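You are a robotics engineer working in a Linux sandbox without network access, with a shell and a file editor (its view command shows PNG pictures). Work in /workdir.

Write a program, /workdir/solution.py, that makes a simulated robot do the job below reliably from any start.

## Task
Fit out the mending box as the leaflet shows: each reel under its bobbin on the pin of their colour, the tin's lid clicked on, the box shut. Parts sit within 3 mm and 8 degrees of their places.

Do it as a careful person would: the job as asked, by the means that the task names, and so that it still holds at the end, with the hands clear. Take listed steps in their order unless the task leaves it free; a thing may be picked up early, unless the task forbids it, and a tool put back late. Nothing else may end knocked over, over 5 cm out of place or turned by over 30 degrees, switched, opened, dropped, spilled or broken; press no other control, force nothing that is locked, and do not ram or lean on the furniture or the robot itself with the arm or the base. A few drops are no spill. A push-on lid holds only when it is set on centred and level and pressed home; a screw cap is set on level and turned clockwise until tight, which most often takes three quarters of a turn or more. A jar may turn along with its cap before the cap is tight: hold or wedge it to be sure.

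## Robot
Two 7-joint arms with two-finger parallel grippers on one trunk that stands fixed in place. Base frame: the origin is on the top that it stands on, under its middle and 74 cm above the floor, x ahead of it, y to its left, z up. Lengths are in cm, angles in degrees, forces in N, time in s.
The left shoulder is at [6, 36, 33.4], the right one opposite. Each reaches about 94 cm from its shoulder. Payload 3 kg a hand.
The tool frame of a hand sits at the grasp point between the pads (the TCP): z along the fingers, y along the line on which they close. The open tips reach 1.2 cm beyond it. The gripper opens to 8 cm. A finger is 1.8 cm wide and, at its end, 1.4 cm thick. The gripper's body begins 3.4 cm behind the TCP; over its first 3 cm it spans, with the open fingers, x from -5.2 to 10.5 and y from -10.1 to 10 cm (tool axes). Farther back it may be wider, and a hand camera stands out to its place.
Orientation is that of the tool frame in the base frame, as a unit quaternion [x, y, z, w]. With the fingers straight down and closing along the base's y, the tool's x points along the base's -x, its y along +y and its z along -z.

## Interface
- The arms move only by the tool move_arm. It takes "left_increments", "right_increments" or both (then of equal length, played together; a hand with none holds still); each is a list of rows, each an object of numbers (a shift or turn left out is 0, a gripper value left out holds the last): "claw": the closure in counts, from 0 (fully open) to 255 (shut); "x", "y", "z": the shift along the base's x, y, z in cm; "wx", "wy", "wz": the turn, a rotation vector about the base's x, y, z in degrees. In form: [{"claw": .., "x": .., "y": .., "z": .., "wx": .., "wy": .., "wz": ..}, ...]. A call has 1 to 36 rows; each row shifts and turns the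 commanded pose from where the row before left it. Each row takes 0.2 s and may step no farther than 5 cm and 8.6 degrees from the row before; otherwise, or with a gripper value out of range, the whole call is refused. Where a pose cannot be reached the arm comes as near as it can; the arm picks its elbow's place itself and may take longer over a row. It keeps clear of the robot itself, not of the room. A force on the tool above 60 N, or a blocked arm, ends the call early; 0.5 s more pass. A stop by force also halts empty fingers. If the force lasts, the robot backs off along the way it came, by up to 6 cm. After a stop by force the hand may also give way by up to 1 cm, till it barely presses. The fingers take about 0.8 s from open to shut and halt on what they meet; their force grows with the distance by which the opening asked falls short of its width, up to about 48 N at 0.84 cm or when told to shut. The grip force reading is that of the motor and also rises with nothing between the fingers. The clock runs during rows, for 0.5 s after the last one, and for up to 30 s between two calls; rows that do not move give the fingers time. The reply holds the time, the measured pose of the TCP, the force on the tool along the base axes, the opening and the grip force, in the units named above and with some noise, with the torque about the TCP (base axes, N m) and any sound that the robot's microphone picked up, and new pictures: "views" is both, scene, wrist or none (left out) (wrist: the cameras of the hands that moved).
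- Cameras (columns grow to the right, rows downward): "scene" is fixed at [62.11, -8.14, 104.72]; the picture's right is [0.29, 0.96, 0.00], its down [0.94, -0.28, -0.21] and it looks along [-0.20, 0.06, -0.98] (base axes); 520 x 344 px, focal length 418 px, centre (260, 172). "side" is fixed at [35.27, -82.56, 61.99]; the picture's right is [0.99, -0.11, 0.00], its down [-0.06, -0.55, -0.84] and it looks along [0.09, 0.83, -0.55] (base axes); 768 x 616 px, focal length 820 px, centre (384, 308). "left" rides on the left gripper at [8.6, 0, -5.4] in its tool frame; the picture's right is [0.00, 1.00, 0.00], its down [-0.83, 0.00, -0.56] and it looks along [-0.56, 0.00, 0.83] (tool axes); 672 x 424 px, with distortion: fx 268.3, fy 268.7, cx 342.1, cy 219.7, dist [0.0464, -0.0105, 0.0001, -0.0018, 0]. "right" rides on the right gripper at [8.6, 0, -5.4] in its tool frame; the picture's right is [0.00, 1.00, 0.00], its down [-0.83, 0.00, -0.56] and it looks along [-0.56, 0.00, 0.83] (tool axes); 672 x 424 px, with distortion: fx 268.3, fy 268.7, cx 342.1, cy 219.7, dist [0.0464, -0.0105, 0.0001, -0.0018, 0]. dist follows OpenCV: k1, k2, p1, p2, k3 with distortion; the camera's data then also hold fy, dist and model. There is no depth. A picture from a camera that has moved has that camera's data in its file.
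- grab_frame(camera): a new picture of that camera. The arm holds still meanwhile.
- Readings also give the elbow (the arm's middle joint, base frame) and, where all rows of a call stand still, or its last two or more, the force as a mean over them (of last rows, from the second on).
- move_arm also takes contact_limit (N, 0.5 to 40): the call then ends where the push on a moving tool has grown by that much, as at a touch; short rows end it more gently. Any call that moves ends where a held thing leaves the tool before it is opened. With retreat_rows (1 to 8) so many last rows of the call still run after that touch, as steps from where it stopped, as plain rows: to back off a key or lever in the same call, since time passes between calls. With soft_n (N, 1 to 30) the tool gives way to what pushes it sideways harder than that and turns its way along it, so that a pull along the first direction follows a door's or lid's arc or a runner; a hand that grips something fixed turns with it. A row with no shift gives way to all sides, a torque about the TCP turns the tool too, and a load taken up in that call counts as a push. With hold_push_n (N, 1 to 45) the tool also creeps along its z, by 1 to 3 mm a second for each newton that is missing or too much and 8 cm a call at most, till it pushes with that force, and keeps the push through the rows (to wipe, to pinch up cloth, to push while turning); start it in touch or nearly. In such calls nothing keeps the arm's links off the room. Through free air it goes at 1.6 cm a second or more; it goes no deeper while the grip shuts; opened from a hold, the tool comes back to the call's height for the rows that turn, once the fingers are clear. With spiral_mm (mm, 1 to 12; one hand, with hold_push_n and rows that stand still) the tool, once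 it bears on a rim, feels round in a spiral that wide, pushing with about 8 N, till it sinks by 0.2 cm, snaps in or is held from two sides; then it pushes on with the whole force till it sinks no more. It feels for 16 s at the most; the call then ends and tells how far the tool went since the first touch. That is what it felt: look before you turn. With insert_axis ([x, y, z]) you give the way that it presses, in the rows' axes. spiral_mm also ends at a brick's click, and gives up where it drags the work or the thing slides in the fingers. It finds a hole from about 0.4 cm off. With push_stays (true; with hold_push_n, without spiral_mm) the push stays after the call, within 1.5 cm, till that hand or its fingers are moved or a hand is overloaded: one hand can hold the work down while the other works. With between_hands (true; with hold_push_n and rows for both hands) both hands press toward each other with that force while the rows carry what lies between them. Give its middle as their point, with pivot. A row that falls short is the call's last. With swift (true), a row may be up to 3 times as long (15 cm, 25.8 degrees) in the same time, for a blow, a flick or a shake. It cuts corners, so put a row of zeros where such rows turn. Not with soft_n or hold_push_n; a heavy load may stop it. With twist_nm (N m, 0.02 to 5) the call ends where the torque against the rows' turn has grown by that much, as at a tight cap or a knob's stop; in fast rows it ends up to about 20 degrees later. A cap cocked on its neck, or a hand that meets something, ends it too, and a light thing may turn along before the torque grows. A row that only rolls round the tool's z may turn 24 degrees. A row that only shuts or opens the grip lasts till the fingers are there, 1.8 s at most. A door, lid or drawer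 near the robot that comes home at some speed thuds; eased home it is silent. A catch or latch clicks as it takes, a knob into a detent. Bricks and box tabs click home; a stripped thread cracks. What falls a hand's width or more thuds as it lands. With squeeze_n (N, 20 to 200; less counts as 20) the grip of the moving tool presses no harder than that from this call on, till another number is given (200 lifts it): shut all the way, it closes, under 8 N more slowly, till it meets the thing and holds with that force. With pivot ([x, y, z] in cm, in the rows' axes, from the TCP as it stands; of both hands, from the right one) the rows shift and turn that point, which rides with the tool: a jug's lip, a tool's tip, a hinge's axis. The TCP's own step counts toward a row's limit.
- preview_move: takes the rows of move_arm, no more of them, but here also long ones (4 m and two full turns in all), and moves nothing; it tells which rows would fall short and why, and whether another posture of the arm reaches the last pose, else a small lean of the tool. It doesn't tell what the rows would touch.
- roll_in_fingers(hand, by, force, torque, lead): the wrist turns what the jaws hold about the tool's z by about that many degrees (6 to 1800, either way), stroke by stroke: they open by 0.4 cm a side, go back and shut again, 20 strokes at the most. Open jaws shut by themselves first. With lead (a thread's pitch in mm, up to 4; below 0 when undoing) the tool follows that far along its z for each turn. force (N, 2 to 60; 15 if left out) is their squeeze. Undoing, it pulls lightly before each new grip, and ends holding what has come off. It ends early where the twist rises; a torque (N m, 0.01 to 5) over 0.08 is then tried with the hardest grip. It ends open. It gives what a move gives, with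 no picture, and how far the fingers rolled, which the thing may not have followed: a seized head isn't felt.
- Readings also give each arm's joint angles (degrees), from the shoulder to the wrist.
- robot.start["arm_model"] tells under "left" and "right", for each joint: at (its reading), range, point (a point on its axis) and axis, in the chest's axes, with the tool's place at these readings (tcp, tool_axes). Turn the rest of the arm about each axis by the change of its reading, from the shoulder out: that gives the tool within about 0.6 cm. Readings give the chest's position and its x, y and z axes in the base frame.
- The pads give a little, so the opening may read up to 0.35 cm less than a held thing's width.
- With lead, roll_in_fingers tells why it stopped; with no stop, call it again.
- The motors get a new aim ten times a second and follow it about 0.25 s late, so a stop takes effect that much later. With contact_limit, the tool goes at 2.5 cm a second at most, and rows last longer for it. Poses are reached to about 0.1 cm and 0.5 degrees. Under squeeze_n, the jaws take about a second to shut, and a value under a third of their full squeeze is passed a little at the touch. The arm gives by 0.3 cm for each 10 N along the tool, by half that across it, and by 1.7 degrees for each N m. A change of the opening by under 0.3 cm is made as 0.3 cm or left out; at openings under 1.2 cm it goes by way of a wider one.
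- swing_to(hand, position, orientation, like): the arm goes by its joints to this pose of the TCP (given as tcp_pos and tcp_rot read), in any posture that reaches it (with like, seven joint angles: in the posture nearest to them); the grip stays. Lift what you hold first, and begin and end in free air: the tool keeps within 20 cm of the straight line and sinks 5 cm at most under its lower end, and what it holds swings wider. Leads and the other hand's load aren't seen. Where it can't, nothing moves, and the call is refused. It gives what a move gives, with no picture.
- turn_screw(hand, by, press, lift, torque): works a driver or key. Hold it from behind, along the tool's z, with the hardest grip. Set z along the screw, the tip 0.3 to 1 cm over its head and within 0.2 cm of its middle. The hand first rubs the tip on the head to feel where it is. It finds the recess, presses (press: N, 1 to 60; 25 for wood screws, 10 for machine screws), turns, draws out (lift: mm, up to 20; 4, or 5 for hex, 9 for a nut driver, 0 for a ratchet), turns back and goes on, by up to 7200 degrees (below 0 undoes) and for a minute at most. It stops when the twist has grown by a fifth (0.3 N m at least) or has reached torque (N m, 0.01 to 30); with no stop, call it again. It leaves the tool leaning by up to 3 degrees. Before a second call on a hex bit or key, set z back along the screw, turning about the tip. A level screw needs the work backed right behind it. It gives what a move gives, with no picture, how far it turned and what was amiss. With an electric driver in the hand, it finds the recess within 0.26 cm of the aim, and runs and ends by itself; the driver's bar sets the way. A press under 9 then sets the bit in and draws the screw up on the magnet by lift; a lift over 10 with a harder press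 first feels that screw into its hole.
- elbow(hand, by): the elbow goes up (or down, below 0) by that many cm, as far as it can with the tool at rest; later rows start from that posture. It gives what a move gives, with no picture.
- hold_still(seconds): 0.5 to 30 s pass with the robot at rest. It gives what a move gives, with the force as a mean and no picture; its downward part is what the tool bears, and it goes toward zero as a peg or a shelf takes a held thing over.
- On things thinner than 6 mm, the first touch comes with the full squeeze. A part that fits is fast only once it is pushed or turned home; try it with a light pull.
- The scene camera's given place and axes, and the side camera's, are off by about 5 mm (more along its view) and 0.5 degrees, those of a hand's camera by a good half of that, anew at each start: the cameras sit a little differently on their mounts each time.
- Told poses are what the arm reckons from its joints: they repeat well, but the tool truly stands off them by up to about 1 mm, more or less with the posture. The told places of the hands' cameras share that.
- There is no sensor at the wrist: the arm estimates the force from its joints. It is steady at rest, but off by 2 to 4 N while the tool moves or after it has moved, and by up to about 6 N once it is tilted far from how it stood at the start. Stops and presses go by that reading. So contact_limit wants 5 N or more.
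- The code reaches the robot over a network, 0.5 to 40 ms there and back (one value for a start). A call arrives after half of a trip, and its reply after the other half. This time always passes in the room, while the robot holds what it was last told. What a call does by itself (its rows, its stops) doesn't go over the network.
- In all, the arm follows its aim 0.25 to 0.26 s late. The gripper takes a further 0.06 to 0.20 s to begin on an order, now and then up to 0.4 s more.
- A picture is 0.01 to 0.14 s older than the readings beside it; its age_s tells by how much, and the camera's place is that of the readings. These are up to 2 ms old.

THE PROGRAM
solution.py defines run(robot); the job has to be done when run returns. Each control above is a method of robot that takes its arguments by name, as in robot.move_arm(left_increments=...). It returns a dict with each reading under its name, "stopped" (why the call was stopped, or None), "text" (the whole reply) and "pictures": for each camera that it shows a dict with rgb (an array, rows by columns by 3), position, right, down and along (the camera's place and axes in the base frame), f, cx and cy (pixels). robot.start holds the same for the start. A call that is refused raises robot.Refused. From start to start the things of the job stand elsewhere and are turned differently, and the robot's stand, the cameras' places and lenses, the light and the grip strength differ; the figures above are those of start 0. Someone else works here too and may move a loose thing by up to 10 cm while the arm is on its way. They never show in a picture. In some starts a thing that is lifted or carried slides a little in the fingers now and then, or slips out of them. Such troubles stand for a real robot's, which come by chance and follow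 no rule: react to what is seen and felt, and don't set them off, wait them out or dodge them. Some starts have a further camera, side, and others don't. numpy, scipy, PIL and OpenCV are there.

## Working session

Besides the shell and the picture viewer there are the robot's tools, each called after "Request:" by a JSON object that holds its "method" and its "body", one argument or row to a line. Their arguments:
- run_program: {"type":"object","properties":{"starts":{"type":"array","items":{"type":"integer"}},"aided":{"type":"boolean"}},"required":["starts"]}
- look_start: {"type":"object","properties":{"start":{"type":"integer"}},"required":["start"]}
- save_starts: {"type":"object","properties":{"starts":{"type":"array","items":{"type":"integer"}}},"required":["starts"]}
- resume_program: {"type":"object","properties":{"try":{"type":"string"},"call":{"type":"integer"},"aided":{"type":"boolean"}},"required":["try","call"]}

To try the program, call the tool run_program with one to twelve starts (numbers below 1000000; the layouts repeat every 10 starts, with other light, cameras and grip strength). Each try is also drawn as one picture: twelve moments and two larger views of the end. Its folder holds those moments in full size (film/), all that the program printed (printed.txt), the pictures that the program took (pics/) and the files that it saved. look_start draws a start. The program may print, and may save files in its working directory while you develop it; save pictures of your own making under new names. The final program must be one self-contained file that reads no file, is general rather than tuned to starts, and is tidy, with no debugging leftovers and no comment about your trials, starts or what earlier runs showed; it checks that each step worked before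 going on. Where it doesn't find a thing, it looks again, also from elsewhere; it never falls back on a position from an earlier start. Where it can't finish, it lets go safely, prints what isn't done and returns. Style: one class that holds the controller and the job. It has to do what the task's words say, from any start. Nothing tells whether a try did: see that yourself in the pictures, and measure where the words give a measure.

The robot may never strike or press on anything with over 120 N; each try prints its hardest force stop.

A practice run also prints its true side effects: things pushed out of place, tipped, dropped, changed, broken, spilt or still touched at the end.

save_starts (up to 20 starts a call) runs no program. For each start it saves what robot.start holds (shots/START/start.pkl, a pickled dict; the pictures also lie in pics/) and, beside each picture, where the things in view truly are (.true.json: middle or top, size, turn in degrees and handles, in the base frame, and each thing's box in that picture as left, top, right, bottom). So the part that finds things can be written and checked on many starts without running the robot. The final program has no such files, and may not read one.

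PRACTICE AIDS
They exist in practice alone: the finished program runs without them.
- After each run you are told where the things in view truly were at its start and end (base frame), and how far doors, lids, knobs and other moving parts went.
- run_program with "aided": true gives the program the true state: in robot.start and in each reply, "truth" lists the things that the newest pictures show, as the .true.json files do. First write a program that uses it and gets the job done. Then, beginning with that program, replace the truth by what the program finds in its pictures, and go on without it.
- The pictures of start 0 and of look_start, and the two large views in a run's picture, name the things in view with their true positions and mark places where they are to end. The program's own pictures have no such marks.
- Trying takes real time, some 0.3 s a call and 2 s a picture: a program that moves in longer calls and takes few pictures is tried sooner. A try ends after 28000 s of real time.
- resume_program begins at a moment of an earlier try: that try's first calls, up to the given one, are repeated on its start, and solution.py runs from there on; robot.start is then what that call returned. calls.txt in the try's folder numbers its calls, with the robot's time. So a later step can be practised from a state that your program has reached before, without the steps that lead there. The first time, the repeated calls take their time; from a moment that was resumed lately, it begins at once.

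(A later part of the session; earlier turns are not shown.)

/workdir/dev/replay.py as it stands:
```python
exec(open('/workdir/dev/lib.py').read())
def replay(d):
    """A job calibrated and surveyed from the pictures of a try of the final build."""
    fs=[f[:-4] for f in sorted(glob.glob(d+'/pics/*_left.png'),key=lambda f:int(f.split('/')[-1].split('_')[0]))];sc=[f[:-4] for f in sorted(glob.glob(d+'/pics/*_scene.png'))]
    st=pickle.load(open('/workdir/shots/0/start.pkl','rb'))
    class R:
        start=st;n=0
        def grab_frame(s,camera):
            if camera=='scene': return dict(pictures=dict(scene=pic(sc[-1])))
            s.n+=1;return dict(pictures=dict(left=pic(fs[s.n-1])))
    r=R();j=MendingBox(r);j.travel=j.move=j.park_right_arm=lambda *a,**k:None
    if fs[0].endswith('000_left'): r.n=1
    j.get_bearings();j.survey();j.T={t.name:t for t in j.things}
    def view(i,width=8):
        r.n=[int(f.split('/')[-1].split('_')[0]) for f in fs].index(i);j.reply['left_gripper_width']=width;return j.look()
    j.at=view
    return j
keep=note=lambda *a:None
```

View /workdir/dev/a.png

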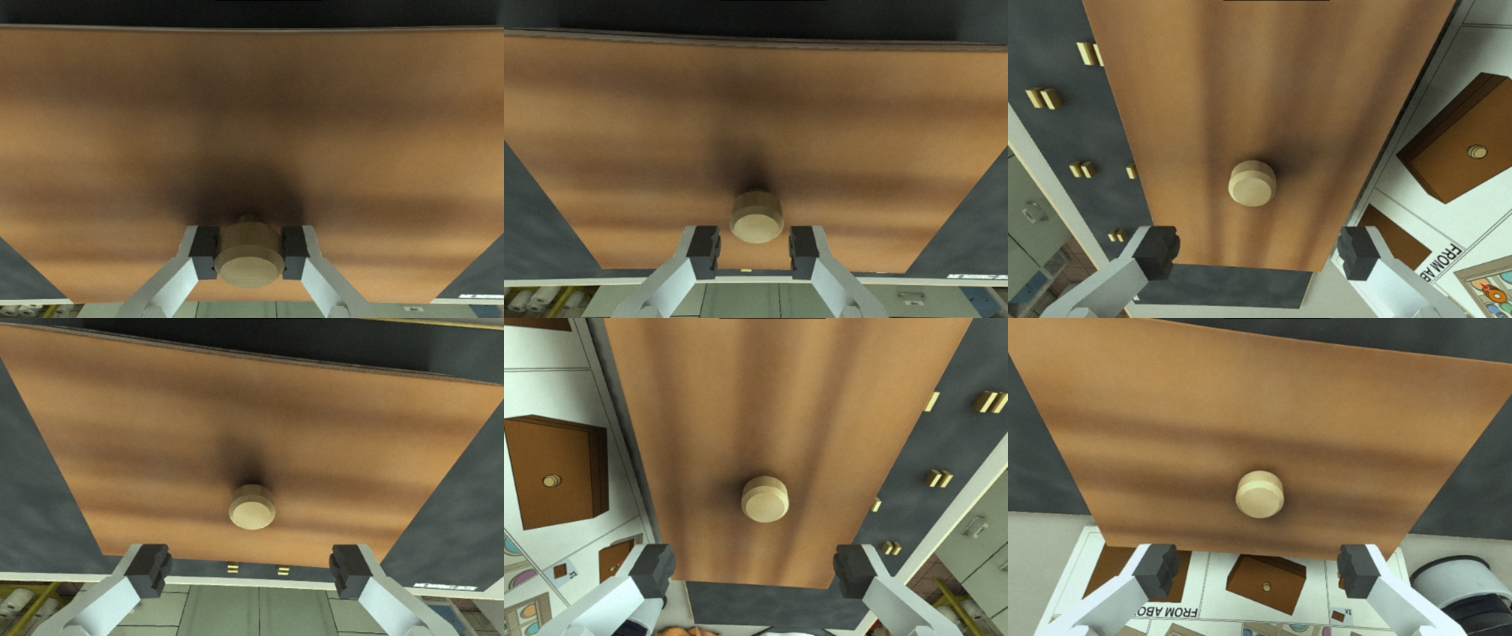

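Request:
{"method": "run_program", "body": {
  "starts": [128,129,130,131,132,133,134,135,136,137,138,139]
}}

```text
start 128: the program ran to its end; ended at 569 s after 362 calls; force stops 0; side effects: none; picture: runs/045_start128/film.png
truly, at the start (base frame, cm): long divider middle [52.4, -1.8, 2.1], turned 43.0 degrees; short divider middle [50.9, -10.7, 2.1], turned 43.0 degrees; short divider middle [64.3, 1.9, 2.1], turned 43.0 degrees; red cotton reel middle [60.3, 32.6, 2.4], turned 43.0 degrees; red wound bobbin middle [60.3, 24.3, 1.2], turned 43.0 degrees; yellow cotton reel middle [52.0, 24.8, 2.4], turned 43.0 degrees; yellow wound bobbin middle [68.5, 32.2, 1.2], turned 43.0 degrees; green cotton reel middle [64.4, 36.5, 2.4], turned 43.0 degrees; green wound bobbin middle [56.1, 20.4, 1.2], turned 43.0 degrees; blue cotton reel middle [56.1, 28.7, 2.4], turned 43.0 degrees; blue wound bobbin middle [64.4, 28.3, 1.2], turned 43.0 degrees; pincushion middle [72.6, 26.3, 2.3], turned 43.0 degrees; round tape measure middle [61.7, 16.0, 1.5], turned 43.0 degrees; thread wax cake middle [77.7, 20.9, 1.5], turned 43.0 degrees; button tin middle [67.1, 21.2, 1.7], turned 43.0 degrees; thimble middle [68.7, 12.3, 1.7], turned 43.0 degrees
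truly, at the end (base frame, cm): long divider middle [43.4, 7.8, 2.6], turned 44.0 degrees; short divider middle [40.5, 5.1, 2.6], turned 134.0 degrees; short divider middle [46.2, 10.6, 2.6], turned 134.0 degrees; red cotton reel middle [33.6, 3.8, 2.9], turned -18.0 degrees; red wound bobbin middle [33.6, 3.8, 5.3], turned -30.0 degrees; yellow cotton reel middle [36.2, 6.3, 2.9], turned 98.0 degrees; yellow wound bobbin middle [36.2, 6.3, 5.3], turned -25.0 degrees; green cotton reel middle [45.2, 15.0, 2.9], turned -50.0 degrees; green wound bobbin middle [45.2, 15.0, 5.3], turned -35.0 degrees; blue cotton reel middle [47.8, 17.5, 2.9], turned -81.0 degrees; blue wound bobbin middle [47.9, 17.5, 5.3], turned -37.0 degrees; pincushion middle [40.2, -0.5, 2.8], turned 94.0 degrees; round tape measure middle [51.8, 10.6, 2.0], turned -77.0 degrees; thread wax cake middle [41.9, 11.8, 2.0], turned -36.0 degrees; button tin middle [46.0, 5.1, 2.2], turned -86.0 degrees; thimble middle [39.4, 9.4, 2.2], turned -9.0 degrees

start 129: the program ran to its end; ended at 560 s after 354 calls; force stops 0; side effects: none; picture: runs/045_start129/film.png
truly, at the start (base frame, cm): long divider middle [49.3, -5.3, 1.5], turned 41.0 degrees; short divider middle [47.4, -14.2, 1.5], turned 41.0 degrees; short divider middle [61.4, -2.2, 1.5], turned 41.0 degrees; red cotton reel middle [59.0, 28.6, 1.8], turned 41.0 degrees; red wound bobbin middle [58.6, 20.4, 0.6], turned 41.0 degrees; yellow cotton reel middle [50.3, 21.2, 1.8], turned 41.0 degrees; yellow wound bobbin middle [67.2, 27.8, 0.6], turned 41.0 degrees; green cotton reel middle [63.3, 32.3, 1.8], turned 41.0 degrees; green wound bobbin middle [54.2, 16.7, 0.6], turned 41.0 degrees; blue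 cotton reel middle [54.7, 24.9, 1.8], turned 41.0 degrees; blue wound bobbin middle [62.9, 24.1, 0.6], turned 41.0 degrees; pincushion middle [70.9, 21.7, 1.7], turned 41.0 degrees; round tape measure middle [59.5, 12.0, 0.9], turned 41.0 degrees; thread wax cake middle [75.8, 16.0, 0.9], turned 41.0 degrees; button tin middle [65.2, 16.9, 1.1], turned 41.0 degrees; thimble middle [66.3, 7.9, 1.1], turned 41.0 degrees
truly, at the end (base frame, cm): long divider middle [41.1, 4.9, 2.0], turned 41.0 degrees; short divider middle [44.2, 7.5, 2.0], turned 131.0 degrees; short divider middle [38.0, 2.3, 2.0], turned 131.0 degrees; red cotton reel middle [31.1, 1.4, 2.3], turned -23.0 degrees; red wound bobbin middle [31.1, 1.3, 4.7], turned -30.0 degrees; yellow cotton reel middle [33.9, 3.7, 2.3], turned 95.0 degrees; yellow wound bobbin middle [33.8, 3.8, 4.7], turned -14.0 degrees; green cotton reel middle [43.4, 11.9, 2.3], turned -49.0 degrees; green wound bobbin middle [43.4, 12.0, 4.7], turned -29.0 degrees; blue cotton reel middle [46.1, 14.3, 2.3], turned 93.0 degrees; blue wound bobbin middle [46.1, 14.3, 4.7], turned -32.0 degrees; pincushion middle [37.5, -3.3, 2.2], turned 9.0 degrees; round tape measure middle [49.8, 7.2, 1.4], turned 18.0 degrees; thread wax cake middle [39.8, 9.0, 1.4], turned -41.0 degrees; button tin middle [43.5, 2.0, 1.6], turned 18.0 degrees; thimble middle [37.3, 6.6, 1.6], turned -14.0 degrees

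start 130: the program ran to its end; ended at 570 s after 359 calls; force stops 0; side effects: none; picture: runs/045_start130/film.png
truly, at the start (base frame, cm): long divider middle [43.1, -8.0, 2.4], turned 39.0 degrees; short divider middle [41.0, -16.9, 2.4], turned 39.0 degrees; short divider middle [55.3, -5.3, 2.4], turned 39.0 degrees; red cotton reel middle [53.7, 25.6, 2.7], turned 39.0 degrees; red wound bobbin middle [53.0, 17.4, 1.5], turned 39.0 degrees; yellow cotton reel middle [44.8, 18.4, 2.7], turned 39.0 degrees; yellow wound bobbin middle [61.9, 24.5, 1.5], turned 39.0 degrees; green cotton reel middle [58.1, 29.2, 2.7], turned 39.0 degrees; green wound bobbin middle [48.6, 13.8, 1.5], turned 39.0 degrees; blue cotton reel middle [49.3, 22.0, 2.7], turned 39.0 degrees; blue wound bobbin middle [57.5, 21.0, 1.5], turned 39.0 degrees; pincushion middle [65.4, 18.4, 2.6], turned 39.0 degrees; round tape measure middle [53.8, 9.0, 1.8], turned 39.0 degrees; thread wax cake middle [70.2, 12.6, 1.8], turned 39.0 degrees; button tin middle [59.6, 13.7, 2.0], turned 39.0 degrees; thimble middle [60.5, 4.7, 2.0], turned 39.0 degrees
truly, at the end (base frame, cm): long divider middle [34.9, 2.1, 2.9], turned 39.0 degrees; short divider middle [38.0, 4.7, 2.9], turned 129.0 degrees; short divider middle [31.8, -0.3, 2.9], turned 129.0 degrees; red cotton reel middle [24.8, -1.2, 3.2], turned -33.0 degrees; red wound bobbin middle [24.8, -1.1, 5.6], turned -22.0 degrees; yellow cotton reel middle [27.6, 1.2, 3.2], turned 93.0 degrees; yellow wound bobbin middle [27.6, 1.1, 5.6], turned -11.0 degrees; green cotton reel middle [37.4, 9.2, 3.2], turned -50.0 degrees; green wound bobbin middle [37.5, 9.2, 5.6], turned -30.0 degrees; blue cotton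 reel middle [40.2, 11.4, 3.2], turned 93.0 degrees; blue wound bobbin middle [40.2, 11.4, 5.6], turned -36.0 degrees; pincushion middle [31.1, -6.0, 3.1], turned -91.0 degrees; round tape measure middle [43.6, 4.2, 2.3], turned -73.0 degrees; thread wax cake middle [33.8, 6.1, 2.3], turned -41.0 degrees; button tin middle [37.3, -0.8, 2.5], turned 98.0 degrees; thimble middle [31.2, 4.0, 2.5], turned -14.0 degrees

start 131: the program ran to its end; ended at 623 s after 385 calls; force stops 0; side effects: none; picture: runs/045_start131/film.png
truly, at the start (base frame, cm): long divider middle [44.9, -5.7, 2.1], turned 40.0 degrees; short divider middle [42.9, -14.6, 2.1], turned 40.0 degrees; short divider middle [57.1, -2.8, 2.1], turned 40.0 degrees; red cotton reel middle [55.0, 28.1, 2.4], turned 40.0 degrees; red wound bobbin middle [54.5, 19.8, 1.2], turned 40.0 degrees; yellow cotton reel middle [46.3, 20.8, 2.4], turned 40.0 degrees; yellow wound bobbin middle [63.3, 27.1, 1.2], turned 40.0 degrees; green cotton reel middle [59.4, 31.7, 2.4], turned 40.0 degrees; green wound bobbin middle [50.1, 16.2, 1.2], turned 40.0 degrees; blue cotton reel middle [50.7, 24.4, 2.4], turned 40.0 degrees; blue wound bobbin middle [58.9, 23.5, 1.2], turned 40.0 degrees; pincushion middle [66.9, 21.0, 2.3], turned 40.0 degrees; round tape measure middle [55.4, 11.4, 1.5], turned 40.0 degrees; thread wax cake middle [71.7, 15.3, 1.5], turned 40.0 degrees; button tin middle [61.1, 16.2, 1.7], turned 40.0 degrees; thimble middle [62.1, 7.3, 1.7], turned 40.0 degrees
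truly, at the end (base frame, cm): long divider middle [36.6, 4.4, 2.6], turned 40.0 degrees; short divider middle [33.6, 1.9, 2.6], turned 130.0 degrees; short divider middle [39.7, 7.0, 2.6], turned 130.0 degrees; red cotton reel middle [26.6, 1.0, 2.9], turned -33.0 degrees; red wound bobbin middle [26.7, 1.0, 5.3], turned -24.0 degrees; yellow cotton reel middle [29.4, 3.3, 2.9], turned 93.0 degrees; yellow wound bobbin middle [29.4, 3.3, 5.3], turned -15.0 degrees; green cotton reel middle [39.0, 11.4, 2.9], turned -51.0 degrees; green wound bobbin middle [39.1, 11.4, 5.3], turned 38.0 degrees; blue cotton reel middle [41.8, 13.8, 2.9], turned 93.0 degrees; blue wound bobbin middle [41.8, 13.7, 5.3], turned -32.0 degrees; pincushion middle [33.0, -3.8, 2.8], turned 9.0 degrees; round tape measure middle [45.3, 6.6, 2.0], turned 17.0 degrees; thread wax cake middle [35.5, 8.4, 2.0], turned -42.0 degrees; button tin middle [39.1, 1.5, 2.2], turned 12.0 degrees; thimble middle [32.8, 6.2, 2.2], turned -35.0 degrees
second short divider: it slipped out of the fingers

start 132: the program ran to its end; ended at 564 s after 357 calls; force stops 0; side effects: none; picture: runs/045_start132/film.png
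truly, at the start (base frame, cm): long divider middle [47.0, -6.0, 2.3], turned 38.0 degrees; short divider middle [44.7, -14.8, 2.3], turned 38.0 degrees; short divider middle [59.2, -3.4, 2.3], turned 38.0 degrees; red cotton reel middle [57.9, 27.5, 2.6], turned 38.0 degrees; red wound bobbin middle [57.1, 19.3, 1.4], turned 38.0 degrees; yellow cotton reel middle [48.9, 20.4, 2.6], turned 38.0 degrees; yellow wound bobbin middle [66.1, 26.4, 1.4], turned 38.0 degrees; green cotton reel middle [62.3, 31.1, 2.6], turned 38.0 degrees; green wound bobbin middle [52.7, 15.7, 1.4], turned 38.0 degrees; blue cotton reel middle [53.4, 24.0, 2.6], turned 38.0 degrees; blue wound bobbin middle [61.6, 22.8, 1.4], turned 38.0 degrees; pincushion middle [69.6, 20.2, 2.5], turned 38.0 degrees; round tape measure middle [57.8, 10.9, 1.7], turned 38.0 degrees; thread wax cake middle [74.2, 14.3, 1.7], turned 38.0 degrees; button tin middle [63.7, 15.5, 1.9], turned 38.0 degrees; thimble middle [64.4, 6.6, 1.9], turned 38.0 degrees
truly, at the end (base frame, cm): long divider middle [39.0, 4.4, 2.8], turned 38.0 degrees; short divider middle [42.2, 6.8, 2.8], turned 128.0 degrees; short divider middle [35.8, 1.9, 2.8], turned 128.0 degrees; red cotton reel middle [28.9, 1.3, 3.1], turned -23.0 degrees; red wound bobbin middle [28.8, 1.2, 5.5], turned -36.0 degrees; yellow cotton reel middle [31.7, 3.5, 3.1], turned 94.0 degrees; yellow wound bobbin middle [31.7, 3.5, 5.5], turned -16.0 degrees; green cotton reel middle [41.6, 11.2, 3.1], turned -50.0 degrees; green wound bobbin middle [41.5, 11.2, 5.5], turned -20.0 degrees; blue cotton reel middle [44.4, 13.5, 3.1], turned 94.0 degrees; blue wound bobbin middle [44.3, 13.5, 5.5], turned -36.0 degrees; pincushion middle [35.0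, -3.7, 3.0], turned 89.0 degrees; round tape measure middle [47.7, 6.3, 2.2], turned -82.0 degrees; thread wax cake middle [37.9, 8.4, 2.2], turned -41.0 degrees; button tin middle [41.3, 1.4, 2.4], turned -92.0 degrees; thimble middle [35.1, 6.3, 2.4], turned -14.0 degrees

start 133: the program ran to its end; ended at 632 s after 382 calls; force stops 0; side effects: none; picture: runs/045_start133/film.png
truly, at the start (base frame, cm): long divider middle [46.4, -4.1, 2.0], turned 42.0 degrees; short divider middle [44.7, -13.0, 2.0], turned 42.0 degrees; short divider middle [58.4, -0.8, 2.0], turned 42.0 degrees; red cotton reel middle [55.4, 30.0, 2.3], turned 42.0 degrees; red wound bobbin middle [55.1, 21.8, 1.1], turned 42.0 degrees; yellow cotton reel middle [46.9, 22.5, 2.3], turned 42.0 degrees; yellow wound bobbin middle [63.7, 29.3, 1.1], turned 42.0 degrees; green cotton reel middle [59.7, 33.8, 2.3], turned 42.0 degrees; green wound bobbin middle [50.9, 18.0, 1.1], turned 42.0 degrees; blue cotton reel middle [51.2, 26.2, 2.3], turned 42.0 degrees; blue wound bobbin middle [59.4, 25.5, 1.1], turned 42.0 degrees; pincushion middle [67.5, 23.4, 2.3], turned 42.0 degrees; round tape measure middle [56.3, 13.4, 1.4], turned 42.0 degrees; thread wax cake middle [72.5, 17.8, 1.4], turned 42.0 degrees; button tin middle [61.9, 18.4, 1.7], turned 42.0 degrees; thimble middle [63.1, 9.5, 1.6], turned 42.0 degrees
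truly, at the end (base frame, cm): long divider middle [38.2, 6.0, 2.5], turned 41.0 degrees; short divider middle [41.2, 8.7, 2.5], turned 131.0 degrees; short divider middle [35.2, 3.4, 2.5], turned 131.0 degrees; red cotton reel middle [28.3, 2.4, 2.8], turned -24.0 degrees; red wound bobbin middle [28.2, 2.4, 5.2], turned -32.0 degrees; yellow cotton reel middle [31.0, 4.8, 2.8], turned 93.0 degrees; yellow wound bobbin middle [31.0, 4.8, 5.2], turned -36.0 degrees; green cotton reel middle [40.4, 13.1, 2.8], turned -51.0 degrees; green wound bobbin middle [40.5, 13.1, 5.2], turned 18.0 degrees; blue cotton reel middle [43.1, 15.5, 2.8], turned 93.0 degrees; blue wound bobbin middle [43.1, 15.5, 5.2], turned -31.0 degrees; pincushion middle [34.7, -2.1, 2.8], turned -86.0 degrees; round tape measure middle [46.9, 8.5, 1.9], turned 26.0 degrees; thread wax cake middle [37.0, 10.0, 1.9], turned -41.0 degrees; button tin middle [40.8, 3.1, 2.2], turned 17.0 degrees; thimble middle [34.4, 7.8, 2.1], turned -14.0 degrees
green bobbin: it does not sit in its place

start 134: the program ran to its end; ended at 557 s after 359 calls; force stops 0; side effects: none; picture: runs/045_start134/film.png
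truly, at the start (base frame, cm): long divider middle [51.6, 0.1, 1.6], turned 42.0 degrees; short divider middle [49.9, -8.8, 1.6], turned 42.0 degrees; short divider middle [63.7, 3.5, 1.6], turned 42.0 degrees; red cotton reel middle [60.6, 34.3, 1.9], turned 42.0 degrees; red wound bobbin middle [60.3, 26.0, 0.7], turned 42.0 degrees; yellow cotton reel middle [52.1, 26.7, 1.9], turned 42.0 degrees; yellow wound bobbin middle [68.9, 33.6, 0.7], turned 42.0 degrees; green cotton reel middle [64.9, 38.1, 1.9], turned 42.0 degrees; green wound bobbin middle [56.1, 22.2, 0.7], turned 42.0 degrees; blue cotton reel middle [56.3, 30.5, 1.9], turned 42.0 degrees; blue wound bobbin middle [64.6, 29.8, 0.7], turned 42.0 degrees; pincushion middle [72.7, 27.6, 1.8], turned 42.0 degrees; round tape measure middle [61.5, 17.6, 1.0], turned 42.0 degrees; thread wax cake middle [77.7, 22.0, 1.0], turned 42.0 degrees; button tin middle [67.1, 22.6, 1.2], turned 42.0 degrees; thimble middle [68.3, 13.7, 1.2], turned 42.0 degrees
truly, at the end (base frame, cm): long divider middle [43.3, 9.9, 2.1], turned 42.0 degrees; short divider middle [46.3, 12.5, 2.1], turned 132.0 degrees; short divider middle [40.3, 7.2, 2.1], turned 132.0 degrees; red cotton reel middle [33.4, 6.2, 2.4], turned -25.0 degrees; red wound bobbin middle [33.4, 6.2, 4.8], turned -31.0 degrees; yellow cotton reel middle [36.1, 8.6, 2.4], turned 94.0 degrees; yellow wound bobbin middle [36.0, 8.6, 4.8], turned -30.0 degrees; green cotton reel middle [45.4, 17.0, 2.4], turned -59.0 degrees; green wound bobbin middle [45.4, 17.0, 4.8], turned 29.0 degrees; blue cotton reel middle [48.1, 19.4, 2.4], turned 94.0 degrees; blue wound bobbin middle [48.1, 19.4, 4.8], turned -40.0 degrees; pincushion middle [39.8,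 1.6, 2.3], turned -95.0 degrees; round tape measure middle [51.8, 12.4, 1.5], turned 17.0 degrees; thread wax cake middle [41.9, 13.9, 1.5], turned -41.0 degrees; button tin middle [45.9, 7.1, 1.7], turned 8.0 degrees; thimble middle [39.4, 11.6, 1.7], turned -14.0 degrees

start 135: the program ran to its end; ended at 561 s after 356 calls; force stops 0; side effects: none; picture: runs/045_start135/film.png
truly, at the start (base frame, cm): long divider middle [51.1, -3.2, 1.5], turned 42.0 degrees; short divider middle [49.5, -12.1, 1.5], turned 42.0 degrees; short divider middle [63.1, 0.4, 1.5], turned 42.0 degrees; red cotton reel middle [59.6, 31.1, 1.8], turned 42.0 degrees; red wound bobbin middle [59.5, 22.8, 0.6], turned 42.0 degrees; yellow cotton reel middle [51.2, 23.4, 1.8], turned 42.0 degrees; yellow wound bobbin middle [67.9, 30.5, 0.6], turned 42.0 degrees; green cotton reel middle [63.8, 34.9, 1.8], turned 42.0 degrees; green wound bobbin middle [55.3, 19.0, 0.6], turned 42.0 degrees; blue cotton reel middle [55.4, 27.2, 1.8], turned 42.0 degrees; blue wound bobbin middle [63.7, 26.7, 0.6], turned 42.0 degrees; pincushion middle [71.8, 24.6, 1.8], turned 42.0 degrees; round tape measure middle [60.7, 14.5, 0.9], turned 42.0 degrees; thread wax cake middle [76.8, 19.1, 0.9], turned 42.0 degrees; button tin middle [66.2, 19.5, 1.2], turned 42.0 degrees; thimble middle [67.6, 10.6, 1.1], turned 42.0 degrees
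truly, at the end (base frame, cm): long divider middle [42.6, 6.5, 2.0], turned 42.0 degrees; short divider middle [45.5, 9.2, 2.0], turned 132.0 degrees; short divider middle [39.6, 3.8, 2.0], turned 132.0 degrees; red cotton reel middle [32.7, 2.7, 2.3], turned -28.0 degrees; red wound bobbin middle [32.7, 2.8, 4.7], turned -31.0 degrees; yellow cotton reel middle [35.4, 5.1, 2.3], turned 99.0 degrees; yellow wound bobbin middle [35.3, 5.1, 4.7], turned -31.0 degrees; green cotton reel middle [44.7, 13.5, 2.3], turned -52.0 degrees; green wound bobbin middle [44.7, 13.6, 4.7], turned 15.0 degrees; blue cotton reel middle [47.3, 16.0, 2.3], turned 94.0 degrees; blue wound bobbin middle [47.3, 16.0, 4.7], turned -31.0 degrees; pincushion middle [39.2, -1.8, 2.3], turned 9.0 degrees; round tape measure middle [51.2, 9.0, 1.4], turned -77.0 degrees; thread wax cake middle [41.2, 10.4, 1.4], turned -36.0 degrees; button tin middle [45.1, 3.7, 1.7], turned 9.0 degrees; thimble middle [38.6, 8.1, 1.6], turned -9.0 degrees

start 136: the program ran to its end; ended at 616 s after 391 calls; force stops 0; side effects: none; picture: runs/045_start136/film.png
truly, at the start (base frame, cm): long divider middle [51.0, -2.9, 1.8], turned 42.0 degrees; short divider middle [49.3, -11.8, 1.8], turned 42.0 degrees; short divider middle [63.0, 0.5, 1.8], turned 42.0 degrees; red cotton reel middle [59.8, 31.3, 2.1], turned 42.0 degrees; red wound bobbin middle [59.6, 23.0, 0.9], turned 42.0 degrees; yellow cotton reel middle [51.4, 23.7, 2.1], turned 42.0 degrees; yellow wound bobbin middle [68.1, 30.6, 0.9], turned 42.0 degrees; green cotton reel middle [64.1, 35.1, 2.1], turned 42.0 degrees; green wound bobbin middle [55.4, 19.2, 0.9], turned 42.0 degrees; blue cotton reel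 middle [55.6, 27.5, 2.1], turned 42.0 degrees; blue wound bobbin middle [63.9, 26.8, 0.9], turned 42.0 degrees; pincushion middle [71.9, 24.7, 2.1], turned 42.0 degrees; round tape measure middle [60.8, 14.7, 1.2], turned 42.0 degrees; thread wax cake middle [77.0, 19.1, 1.2], turned 42.0 degrees; button tin middle [66.4, 19.7, 1.5], turned 42.0 degrees; thimble middle [67.7, 10.8, 1.4], turned 42.0 degrees
truly, at the end (base frame, cm): long divider middle [42.4, 6.8, 2.3], turned 42.0 degrees; short divider middle [45.4, 9.5, 2.3], turned 132.0 degrees; short divider middle [39.4, 4.2, 2.3], turned 132.0 degrees; red cotton reel middle [32.4, 3.1, 2.6], turned -25.0 degrees; red wound bobbin middle [32.4, 3.1, 5.0], turned -31.0 degrees; yellow cotton reel middle [35.1, 5.5, 2.6], turned 98.0 degrees; yellow wound bobbin middle [35.1, 5.5, 5.0], turned -30.0 degrees; green cotton reel middle [44.5, 14.0, 2.6], turned -50.0 degrees; green wound bobbin middle [44.5, 13.9, 5.0], turned -35.0 degrees; blue cotton reel middle [47.2, 16.4, 2.6], turned 93.0 degrees; blue wound bobbin middle [47.2, 16.3, 5.0], turned -30.0 degrees; pincushion middle [39.0, -1.3, 2.6], turned -84.0 degrees; round tape measure middle [51.0, 9.4, 1.7], turned 23.0 degrees; thread wax cake middle [41.1, 10.9, 1.7], turned -41.0 degrees; button tin middle [45.0, 4.1, 2.0], turned 10.0 degrees; thimble middle [38.5, 8.6, 1.9], turned -14.0 degrees
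red reel: it slipped out of the fingers

start 137: the program ran to its end; ended at 557 s after 357 calls; force stops 0; side effects: none; picture: runs/045_start137/film.png
truly, at the start (base frame, cm): long divider middle [45.3, -6.4, 2.0], turned 40.0 degrees; short divider middle [43.3, -15.2, 2.0], turned 40.0 degrees; short divider middle [57.5, -3.5, 2.0], turned 40.0 degrees; red cotton reel middle [55.5, 27.4, 2.3], turned 40.0 degrees; red wound bobbin middle [54.9, 19.2, 1.1], turned 40.0 degrees; yellow cotton reel middle [46.7, 20.1, 2.3], turned 40.0 degrees; yellow wound bobbin middle [63.7, 26.4, 1.1], turned 40.0 degrees; green cotton reel middle [59.9, 31.1, 2.3], turned 40.0 degrees; green wound bobbin middle [50.6, 15.5, 1.1], turned 40.0 degrees; blue cotton reel middle [51.1, 23.8, 2.3], turned 40.0 degrees; blue wound bobbin middle [59.3, 22.8, 1.1], turned 40.0 degrees; pincushion middle [67.3, 20.3, 2.3], turned 40.0 degrees; round tape measure middle [55.8, 10.8, 1.4], turned 40.0 degrees; thread wax cake middle [72.1, 14.6, 1.4], turned 40.0 degrees; button tin middle [61.6, 15.6, 1.7], turned 40.0 degrees; thimble middle [62.5, 6.6, 1.6], turned 40.0 degrees
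truly, at the end (base frame, cm): long divider middle [37.0, 3.8, 2.5], turned 40.0 degrees; short divider middle [40.1, 6.4, 2.5], turned 130.0 degrees; short divider middle [34.0, 1.3, 2.5], turned 130.0 degrees; red cotton reel middle [26.9, 0.5, 2.8], turned -32.0 degrees; red wound bobbin middle [26.9, 0.4, 5.2], turned -27.0 degrees; yellow cotton reel middle [29.7, 2.8, 2.8], turned 94.0 degrees; yellow wound bobbin middle [29.7, 2.7, 5.2], turned -35.0 degrees; green cotton reel middle [39.4, 10.8, 2.8], turned -50.0 degrees; green wound bobbin middle [39.4, 10.9, 5.2], turned -30.0 degrees; blue cotton reel middle [42.1, 13.1, 2.8], turned 94.0 degrees; blue wound bobbin middle [42.1, 13.2, 5.2], turned -31.0 degrees; pincushion middle [33.2, -4.3, 2.8], turned 89.0 degrees; round tape measure middle [45.7, 6.1, 1.9], turned 18.0 degrees; thread wax cake middle [35.9, 7.8, 1.9], turned -41.0 degrees; button tin middle [39.5, 0.9, 2.2], turned 17.0 degrees; thimble middle [33.2, 5.7, 2.1], turned -14.0 degrees

start 138: the program ran to its end; ended at 580 s after 362 calls; force stops 0; side effects: none; picture: runs/045_start138/film.png
truly, at the start (base frame, cm): long divider middle [52.4, -1.8, 2.1], turned 43.0 degrees; short divider middle [50.9, -10.7, 2.1], turned 43.0 degrees; short divider middle [64.3, 1.9, 2.1], turned 43.0 degrees; red cotton reel middle [60.3, 32.6, 2.4], turned 43.0 degrees; red wound bobbin middle [60.3, 24.3, 1.2], turned 43.0 degrees; yellow cotton reel middle [52.0, 24.8, 2.4], turned 43.0 degrees; yellow wound bobbin middle [68.5, 32.2, 1.2], turned 43.0 degrees; green cotton reel middle [64.4, 36.5, 2.4], turned 43.0 degrees; green wound bobbin middle [56.1, 20.4, 1.2], turned 43.0 degrees; blue cotton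 reel middle [56.1, 28.7, 2.4], turned 43.0 degrees; blue wound bobbin middle [64.4, 28.3, 1.2], turned 43.0 degrees; pincushion middle [72.6, 26.3, 2.3], turned 43.0 degrees; round tape measure middle [61.7, 16.0, 1.5], turned 43.0 degrees; thread wax cake middle [77.7, 20.9, 1.5], turned 43.0 degrees; button tin middle [67.1, 21.2, 1.7], turned 43.0 degrees; thimble middle [68.7, 12.3, 1.7], turned 43.0 degrees
truly, at the end (base frame, cm): long divider middle [43.4, 8.0, 2.6], turned 44.0 degrees; short divider middle [46.3, 10.7, 2.6], turned 134.0 degrees; short divider middle [40.5, 5.3, 2.6], turned 134.0 degrees; red cotton reel middle [33.7, 3.9, 2.9], turned -18.0 degrees; red wound bobbin middle [33.6, 3.9, 5.3], turned -18.0 degrees; yellow cotton reel middle [36.2, 6.5, 2.9], turned 0.0 degrees; yellow wound bobbin middle [36.3, 6.4, 5.3], turned -25.0 degrees; green cotton reel middle [45.4, 15.2, 2.9], turned -45.0 degrees; green wound bobbin middle [45.3, 15.1, 5.3], turned -25.0 degrees; blue cotton reel middle [48.0, 17.6, 2.9], turned -81.0 degrees; blue wound bobbin middle [47.9, 17.6, 5.3], turned -31.0 degrees; pincushion middle [40.3, -0.4, 2.8], turned 94.0 degrees; round tape measure middle [51.9, 10.8, 2.0], turned -77.0 degrees; thread wax cake middle [42.0, 11.9, 2.0], turned -36.0 degrees; button tin middle [46.1, 5.3, 2.2], turned -85.0 degrees; thimble middle [39.5, 9.6, 2.2], turned -9.0 degrees

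start 139: the program ran to its end; ended at 559 s after 364 calls; force stops 0; side effects: none; picture: runs/045_start139/film.png
truly, at the start (base frame, cm): long divider middle [49.3, -5.3, 1.5], turned 41.0 degrees; short divider middle [47.4, -14.2, 1.5], turned 41.0 degrees; short divider middle [61.4, -2.2, 1.5], turned 41.0 degrees; red cotton reel middle [59.0, 28.6, 1.8], turned 41.0 degrees; red wound bobbin middle [58.6, 20.4, 0.6], turned 41.0 degrees; yellow cotton reel middle [50.3, 21.2, 1.8], turned 41.0 degrees; yellow wound bobbin middle [67.2, 27.8, 0.6], turned 41.0 degrees; green cotton reel middle [63.3, 32.3, 1.8], turned 41.0 degrees; green wound bobbin middle [54.2, 16.7, 0.6], turned 41.0 degrees; blue cotton reel middle [54.7, 24.9, 1.8], turned 41.0 degrees; blue wound bobbin middle [62.9, 24.1, 0.6], turned 41.0 degrees; pincushion middle [70.9, 21.7, 1.7], turned 41.0 degrees; round tape measure middle [59.5, 12.0, 0.9], turned 41.0 degrees; thread wax cake middle [75.8, 16.0, 0.9], turned 41.0 degrees; button tin middle [65.2, 16.9, 1.1], turned 41.0 degrees; thimble middle [66.3, 7.9, 1.1], turned 41.0 degrees
truly, at the end (base frame, cm): long divider middle [41.3, 4.8, 2.0], turned 41.0 degrees; short divider middle [44.3, 7.5, 2.0], turned 131.0 degrees; short divider middle [38.3, 2.3, 2.0], turned 131.0 degrees; red cotton reel middle [31.3, 1.3, 2.3], turned -23.0 degrees; red wound bobbin middle [31.4, 1.2, 4.7], turned -30.0 degrees; yellow cotton reel middle [34.0, 3.6, 2.3], turned 94.0 degrees; yellow wound bobbin middle [34.1, 3.6, 4.7], turned -34.0 degrees; green cotton reel middle [43.5, 11.9, 2.3], turned -50.0 degrees; green wound bobbin middle [43.5, 11.9, 4.7], turned 25.0 degrees; blue cotton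 reel middle [46.2, 14.3, 2.3], turned 94.0 degrees; blue wound bobbin middle [46.2, 14.3, 4.7], turned -30.0 degrees; pincushion middle [37.8, -3.4, 2.2], turned 90.0 degrees; round tape measure middle [49.9, 7.2, 1.4], turned 18.0 degrees; thread wax cake middle [40.0, 8.9, 1.4], turned -40.0 degrees; button tin middle [43.8, 2.0, 1.6], turned 10.0 degrees; thimble middle [37.5, 6.6, 1.6], turned -13.0 degrees
```

```bash
cd /workdir && cmp solution.py old/final_candidate7.py && echo SAME && ls -d runs/045_* && timeout 560 python3 dev/verify.py 'runs/045_*'
```

```text
SAME
runs/045_start128
runs/045_start129
runs/045_start130
runs/045_start131
runs/045_start132
runs/045_start133
runs/045_start134
runs/045_start135
runs/045_start136
runs/045_start137
runs/045_start138
runs/045_start139
start128 | tin's lid e0.64 off [0.03 0.02 0.03] tilt 1.2 yaw -0.0 | box's lid e0.55 off [-0.05  0.02  0.03] tilt 0.2 yaw -0.3
start129 | tin's lid e0.66 off [-0.03  0.08  0.04] tilt 0.1 yaw -0.0 | box's lid e0.64 off [-0.02  0.    0.02] tilt 0.2 yaw 0.2
start130 | tin's lid e0.66 off [-0.02  0.03  0.02] tilt 0.3 yaw 0.0 | box's lid e0.64 off [-0.06 -0.02  0.  ] tilt 0.1 yaw -0.1
start131 | tin's lid e0.70 off [0.05 0.07 0.01] tilt 0.6 yaw 0.0 | box's lid e0.61 off [-0.    0.01  0.  ] tilt 0.0 yaw 0.1
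start132 | tin's lid e0.64 off [0.03 0.06 0.01] tilt 1.1 yaw -0.0 | box's lid e0.69 off [-0.05 -0.02  0.01] tilt 0.1 yaw 0.2
start133 | tin's lid e0.64 off [ 0.02 -0.03  0.03] tilt 1.2 yaw -0.0 | box's lid e0.62 off [-0.03 -0.01 -0.  ] tilt 0.2 yaw -0.3
start134 | tin's lid e0.71 off [0.07 0.01 0.04] tilt 0.6 yaw -0.0 | box's lid e0.68 off [-0.07 -0.03  0.03] tilt 0.2 yaw 0.1
start135 | tin's lid e0.63 off [-0.01  0.07  0.03] tilt 0.7 yaw -0.0 | box's lid e0.69 off [-0.04 -0.03  0.03] tilt 0.2 yaw 0.1
start136 | tin's lid e0.70 off [0.07 0.03 0.03] tilt 1.1 yaw 0.0 | box's lid e0.67 off [-0.04 -0.01 -0.02] tilt 0.1 yaw -0.2
start137 | tin's lid e0.68 off [0.03 0.06 0.03] tilt 0.8 yaw -0.0 | box's lid e0.65 off [-0.01  0.    0.01] tilt 0.2 yaw 0.1
start138 | tin's lid e0.66 off [ 0.05  0.06 -0.  ] tilt 1.7 yaw -0.0 | box's lid e0.60 off [-0.09  0.01  0.05] tilt 0.1 yaw -0.1
start139 | tin's lid e0.66 off [0.04 0.06 0.03] tilt 0.6 yaw -0.0 | box's lid e0.70 off [ 0.04 -0.02 -0.  ] tilt 0.2 yaw 0.0
```

View /workdir/dev/a.png

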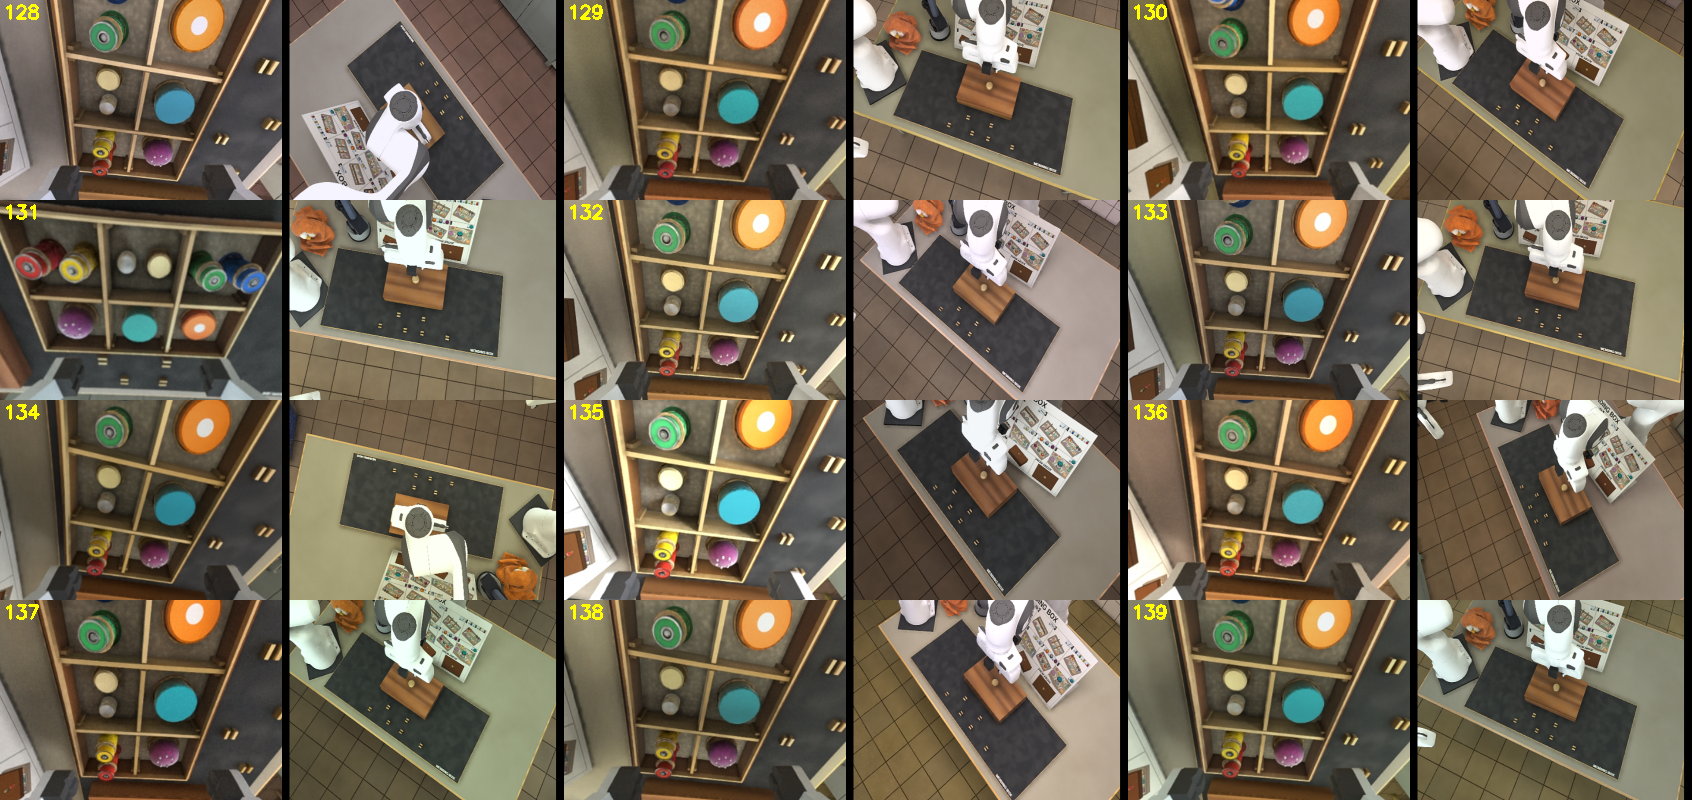

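```bash
cd /workdir && python3 -m py_compile solution.py && wc -l solution.py && grep -nE "open\(|imwrite|imread|pickle|np\.save|np\.load|truth|^class |^def run" solution.py; grep -n "print(" solution.py; grep -il "not done" runs/044_*/printed.txt runs/045_*/printed.txt; echo "---"; for d in runs/044_* runs/045_*; do echo "== $d"; cat $d/printed.txt | head -8; done
```

```text
1926 solution.py
925:class MendingBox:
1925:def run(robot):
1888:                print(f"{thing.name}: {trouble}")
1909:                print(f"While letting go: {trouble}")
1921:            print(f"Stopped, as {trouble}. Not done: " + ", ".join(thing.name for thing in self.waiting()))
---
== runs/044_start116
green bobbin: it slipped out of the fingers
== runs/044_start117
== runs/044_start118
== runs/044_start119
== runs/044_start120
== runs/044_start121
second short divider: it slipped out of the fingers
box's lid: it does not sit in its place
== runs/044_start122
== runs/044_start123
== runs/044_start124
== runs/044_start125
== runs/044_start126
== runs/044_start127
== runs/045_start128
== runs/045_start129
== runs/045_start130
== runs/045_start131
second short divider: it slipped out of the fingers
== runs/045_start132
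== runs/045_start133
green bobbin: it does not sit in its place
== runs/045_start134
== runs/045_start135
== runs/045_start136
red reel: it slipped out of the fingers
== runs/045_start137
== runs/045_start138
== runs/045_start139
```

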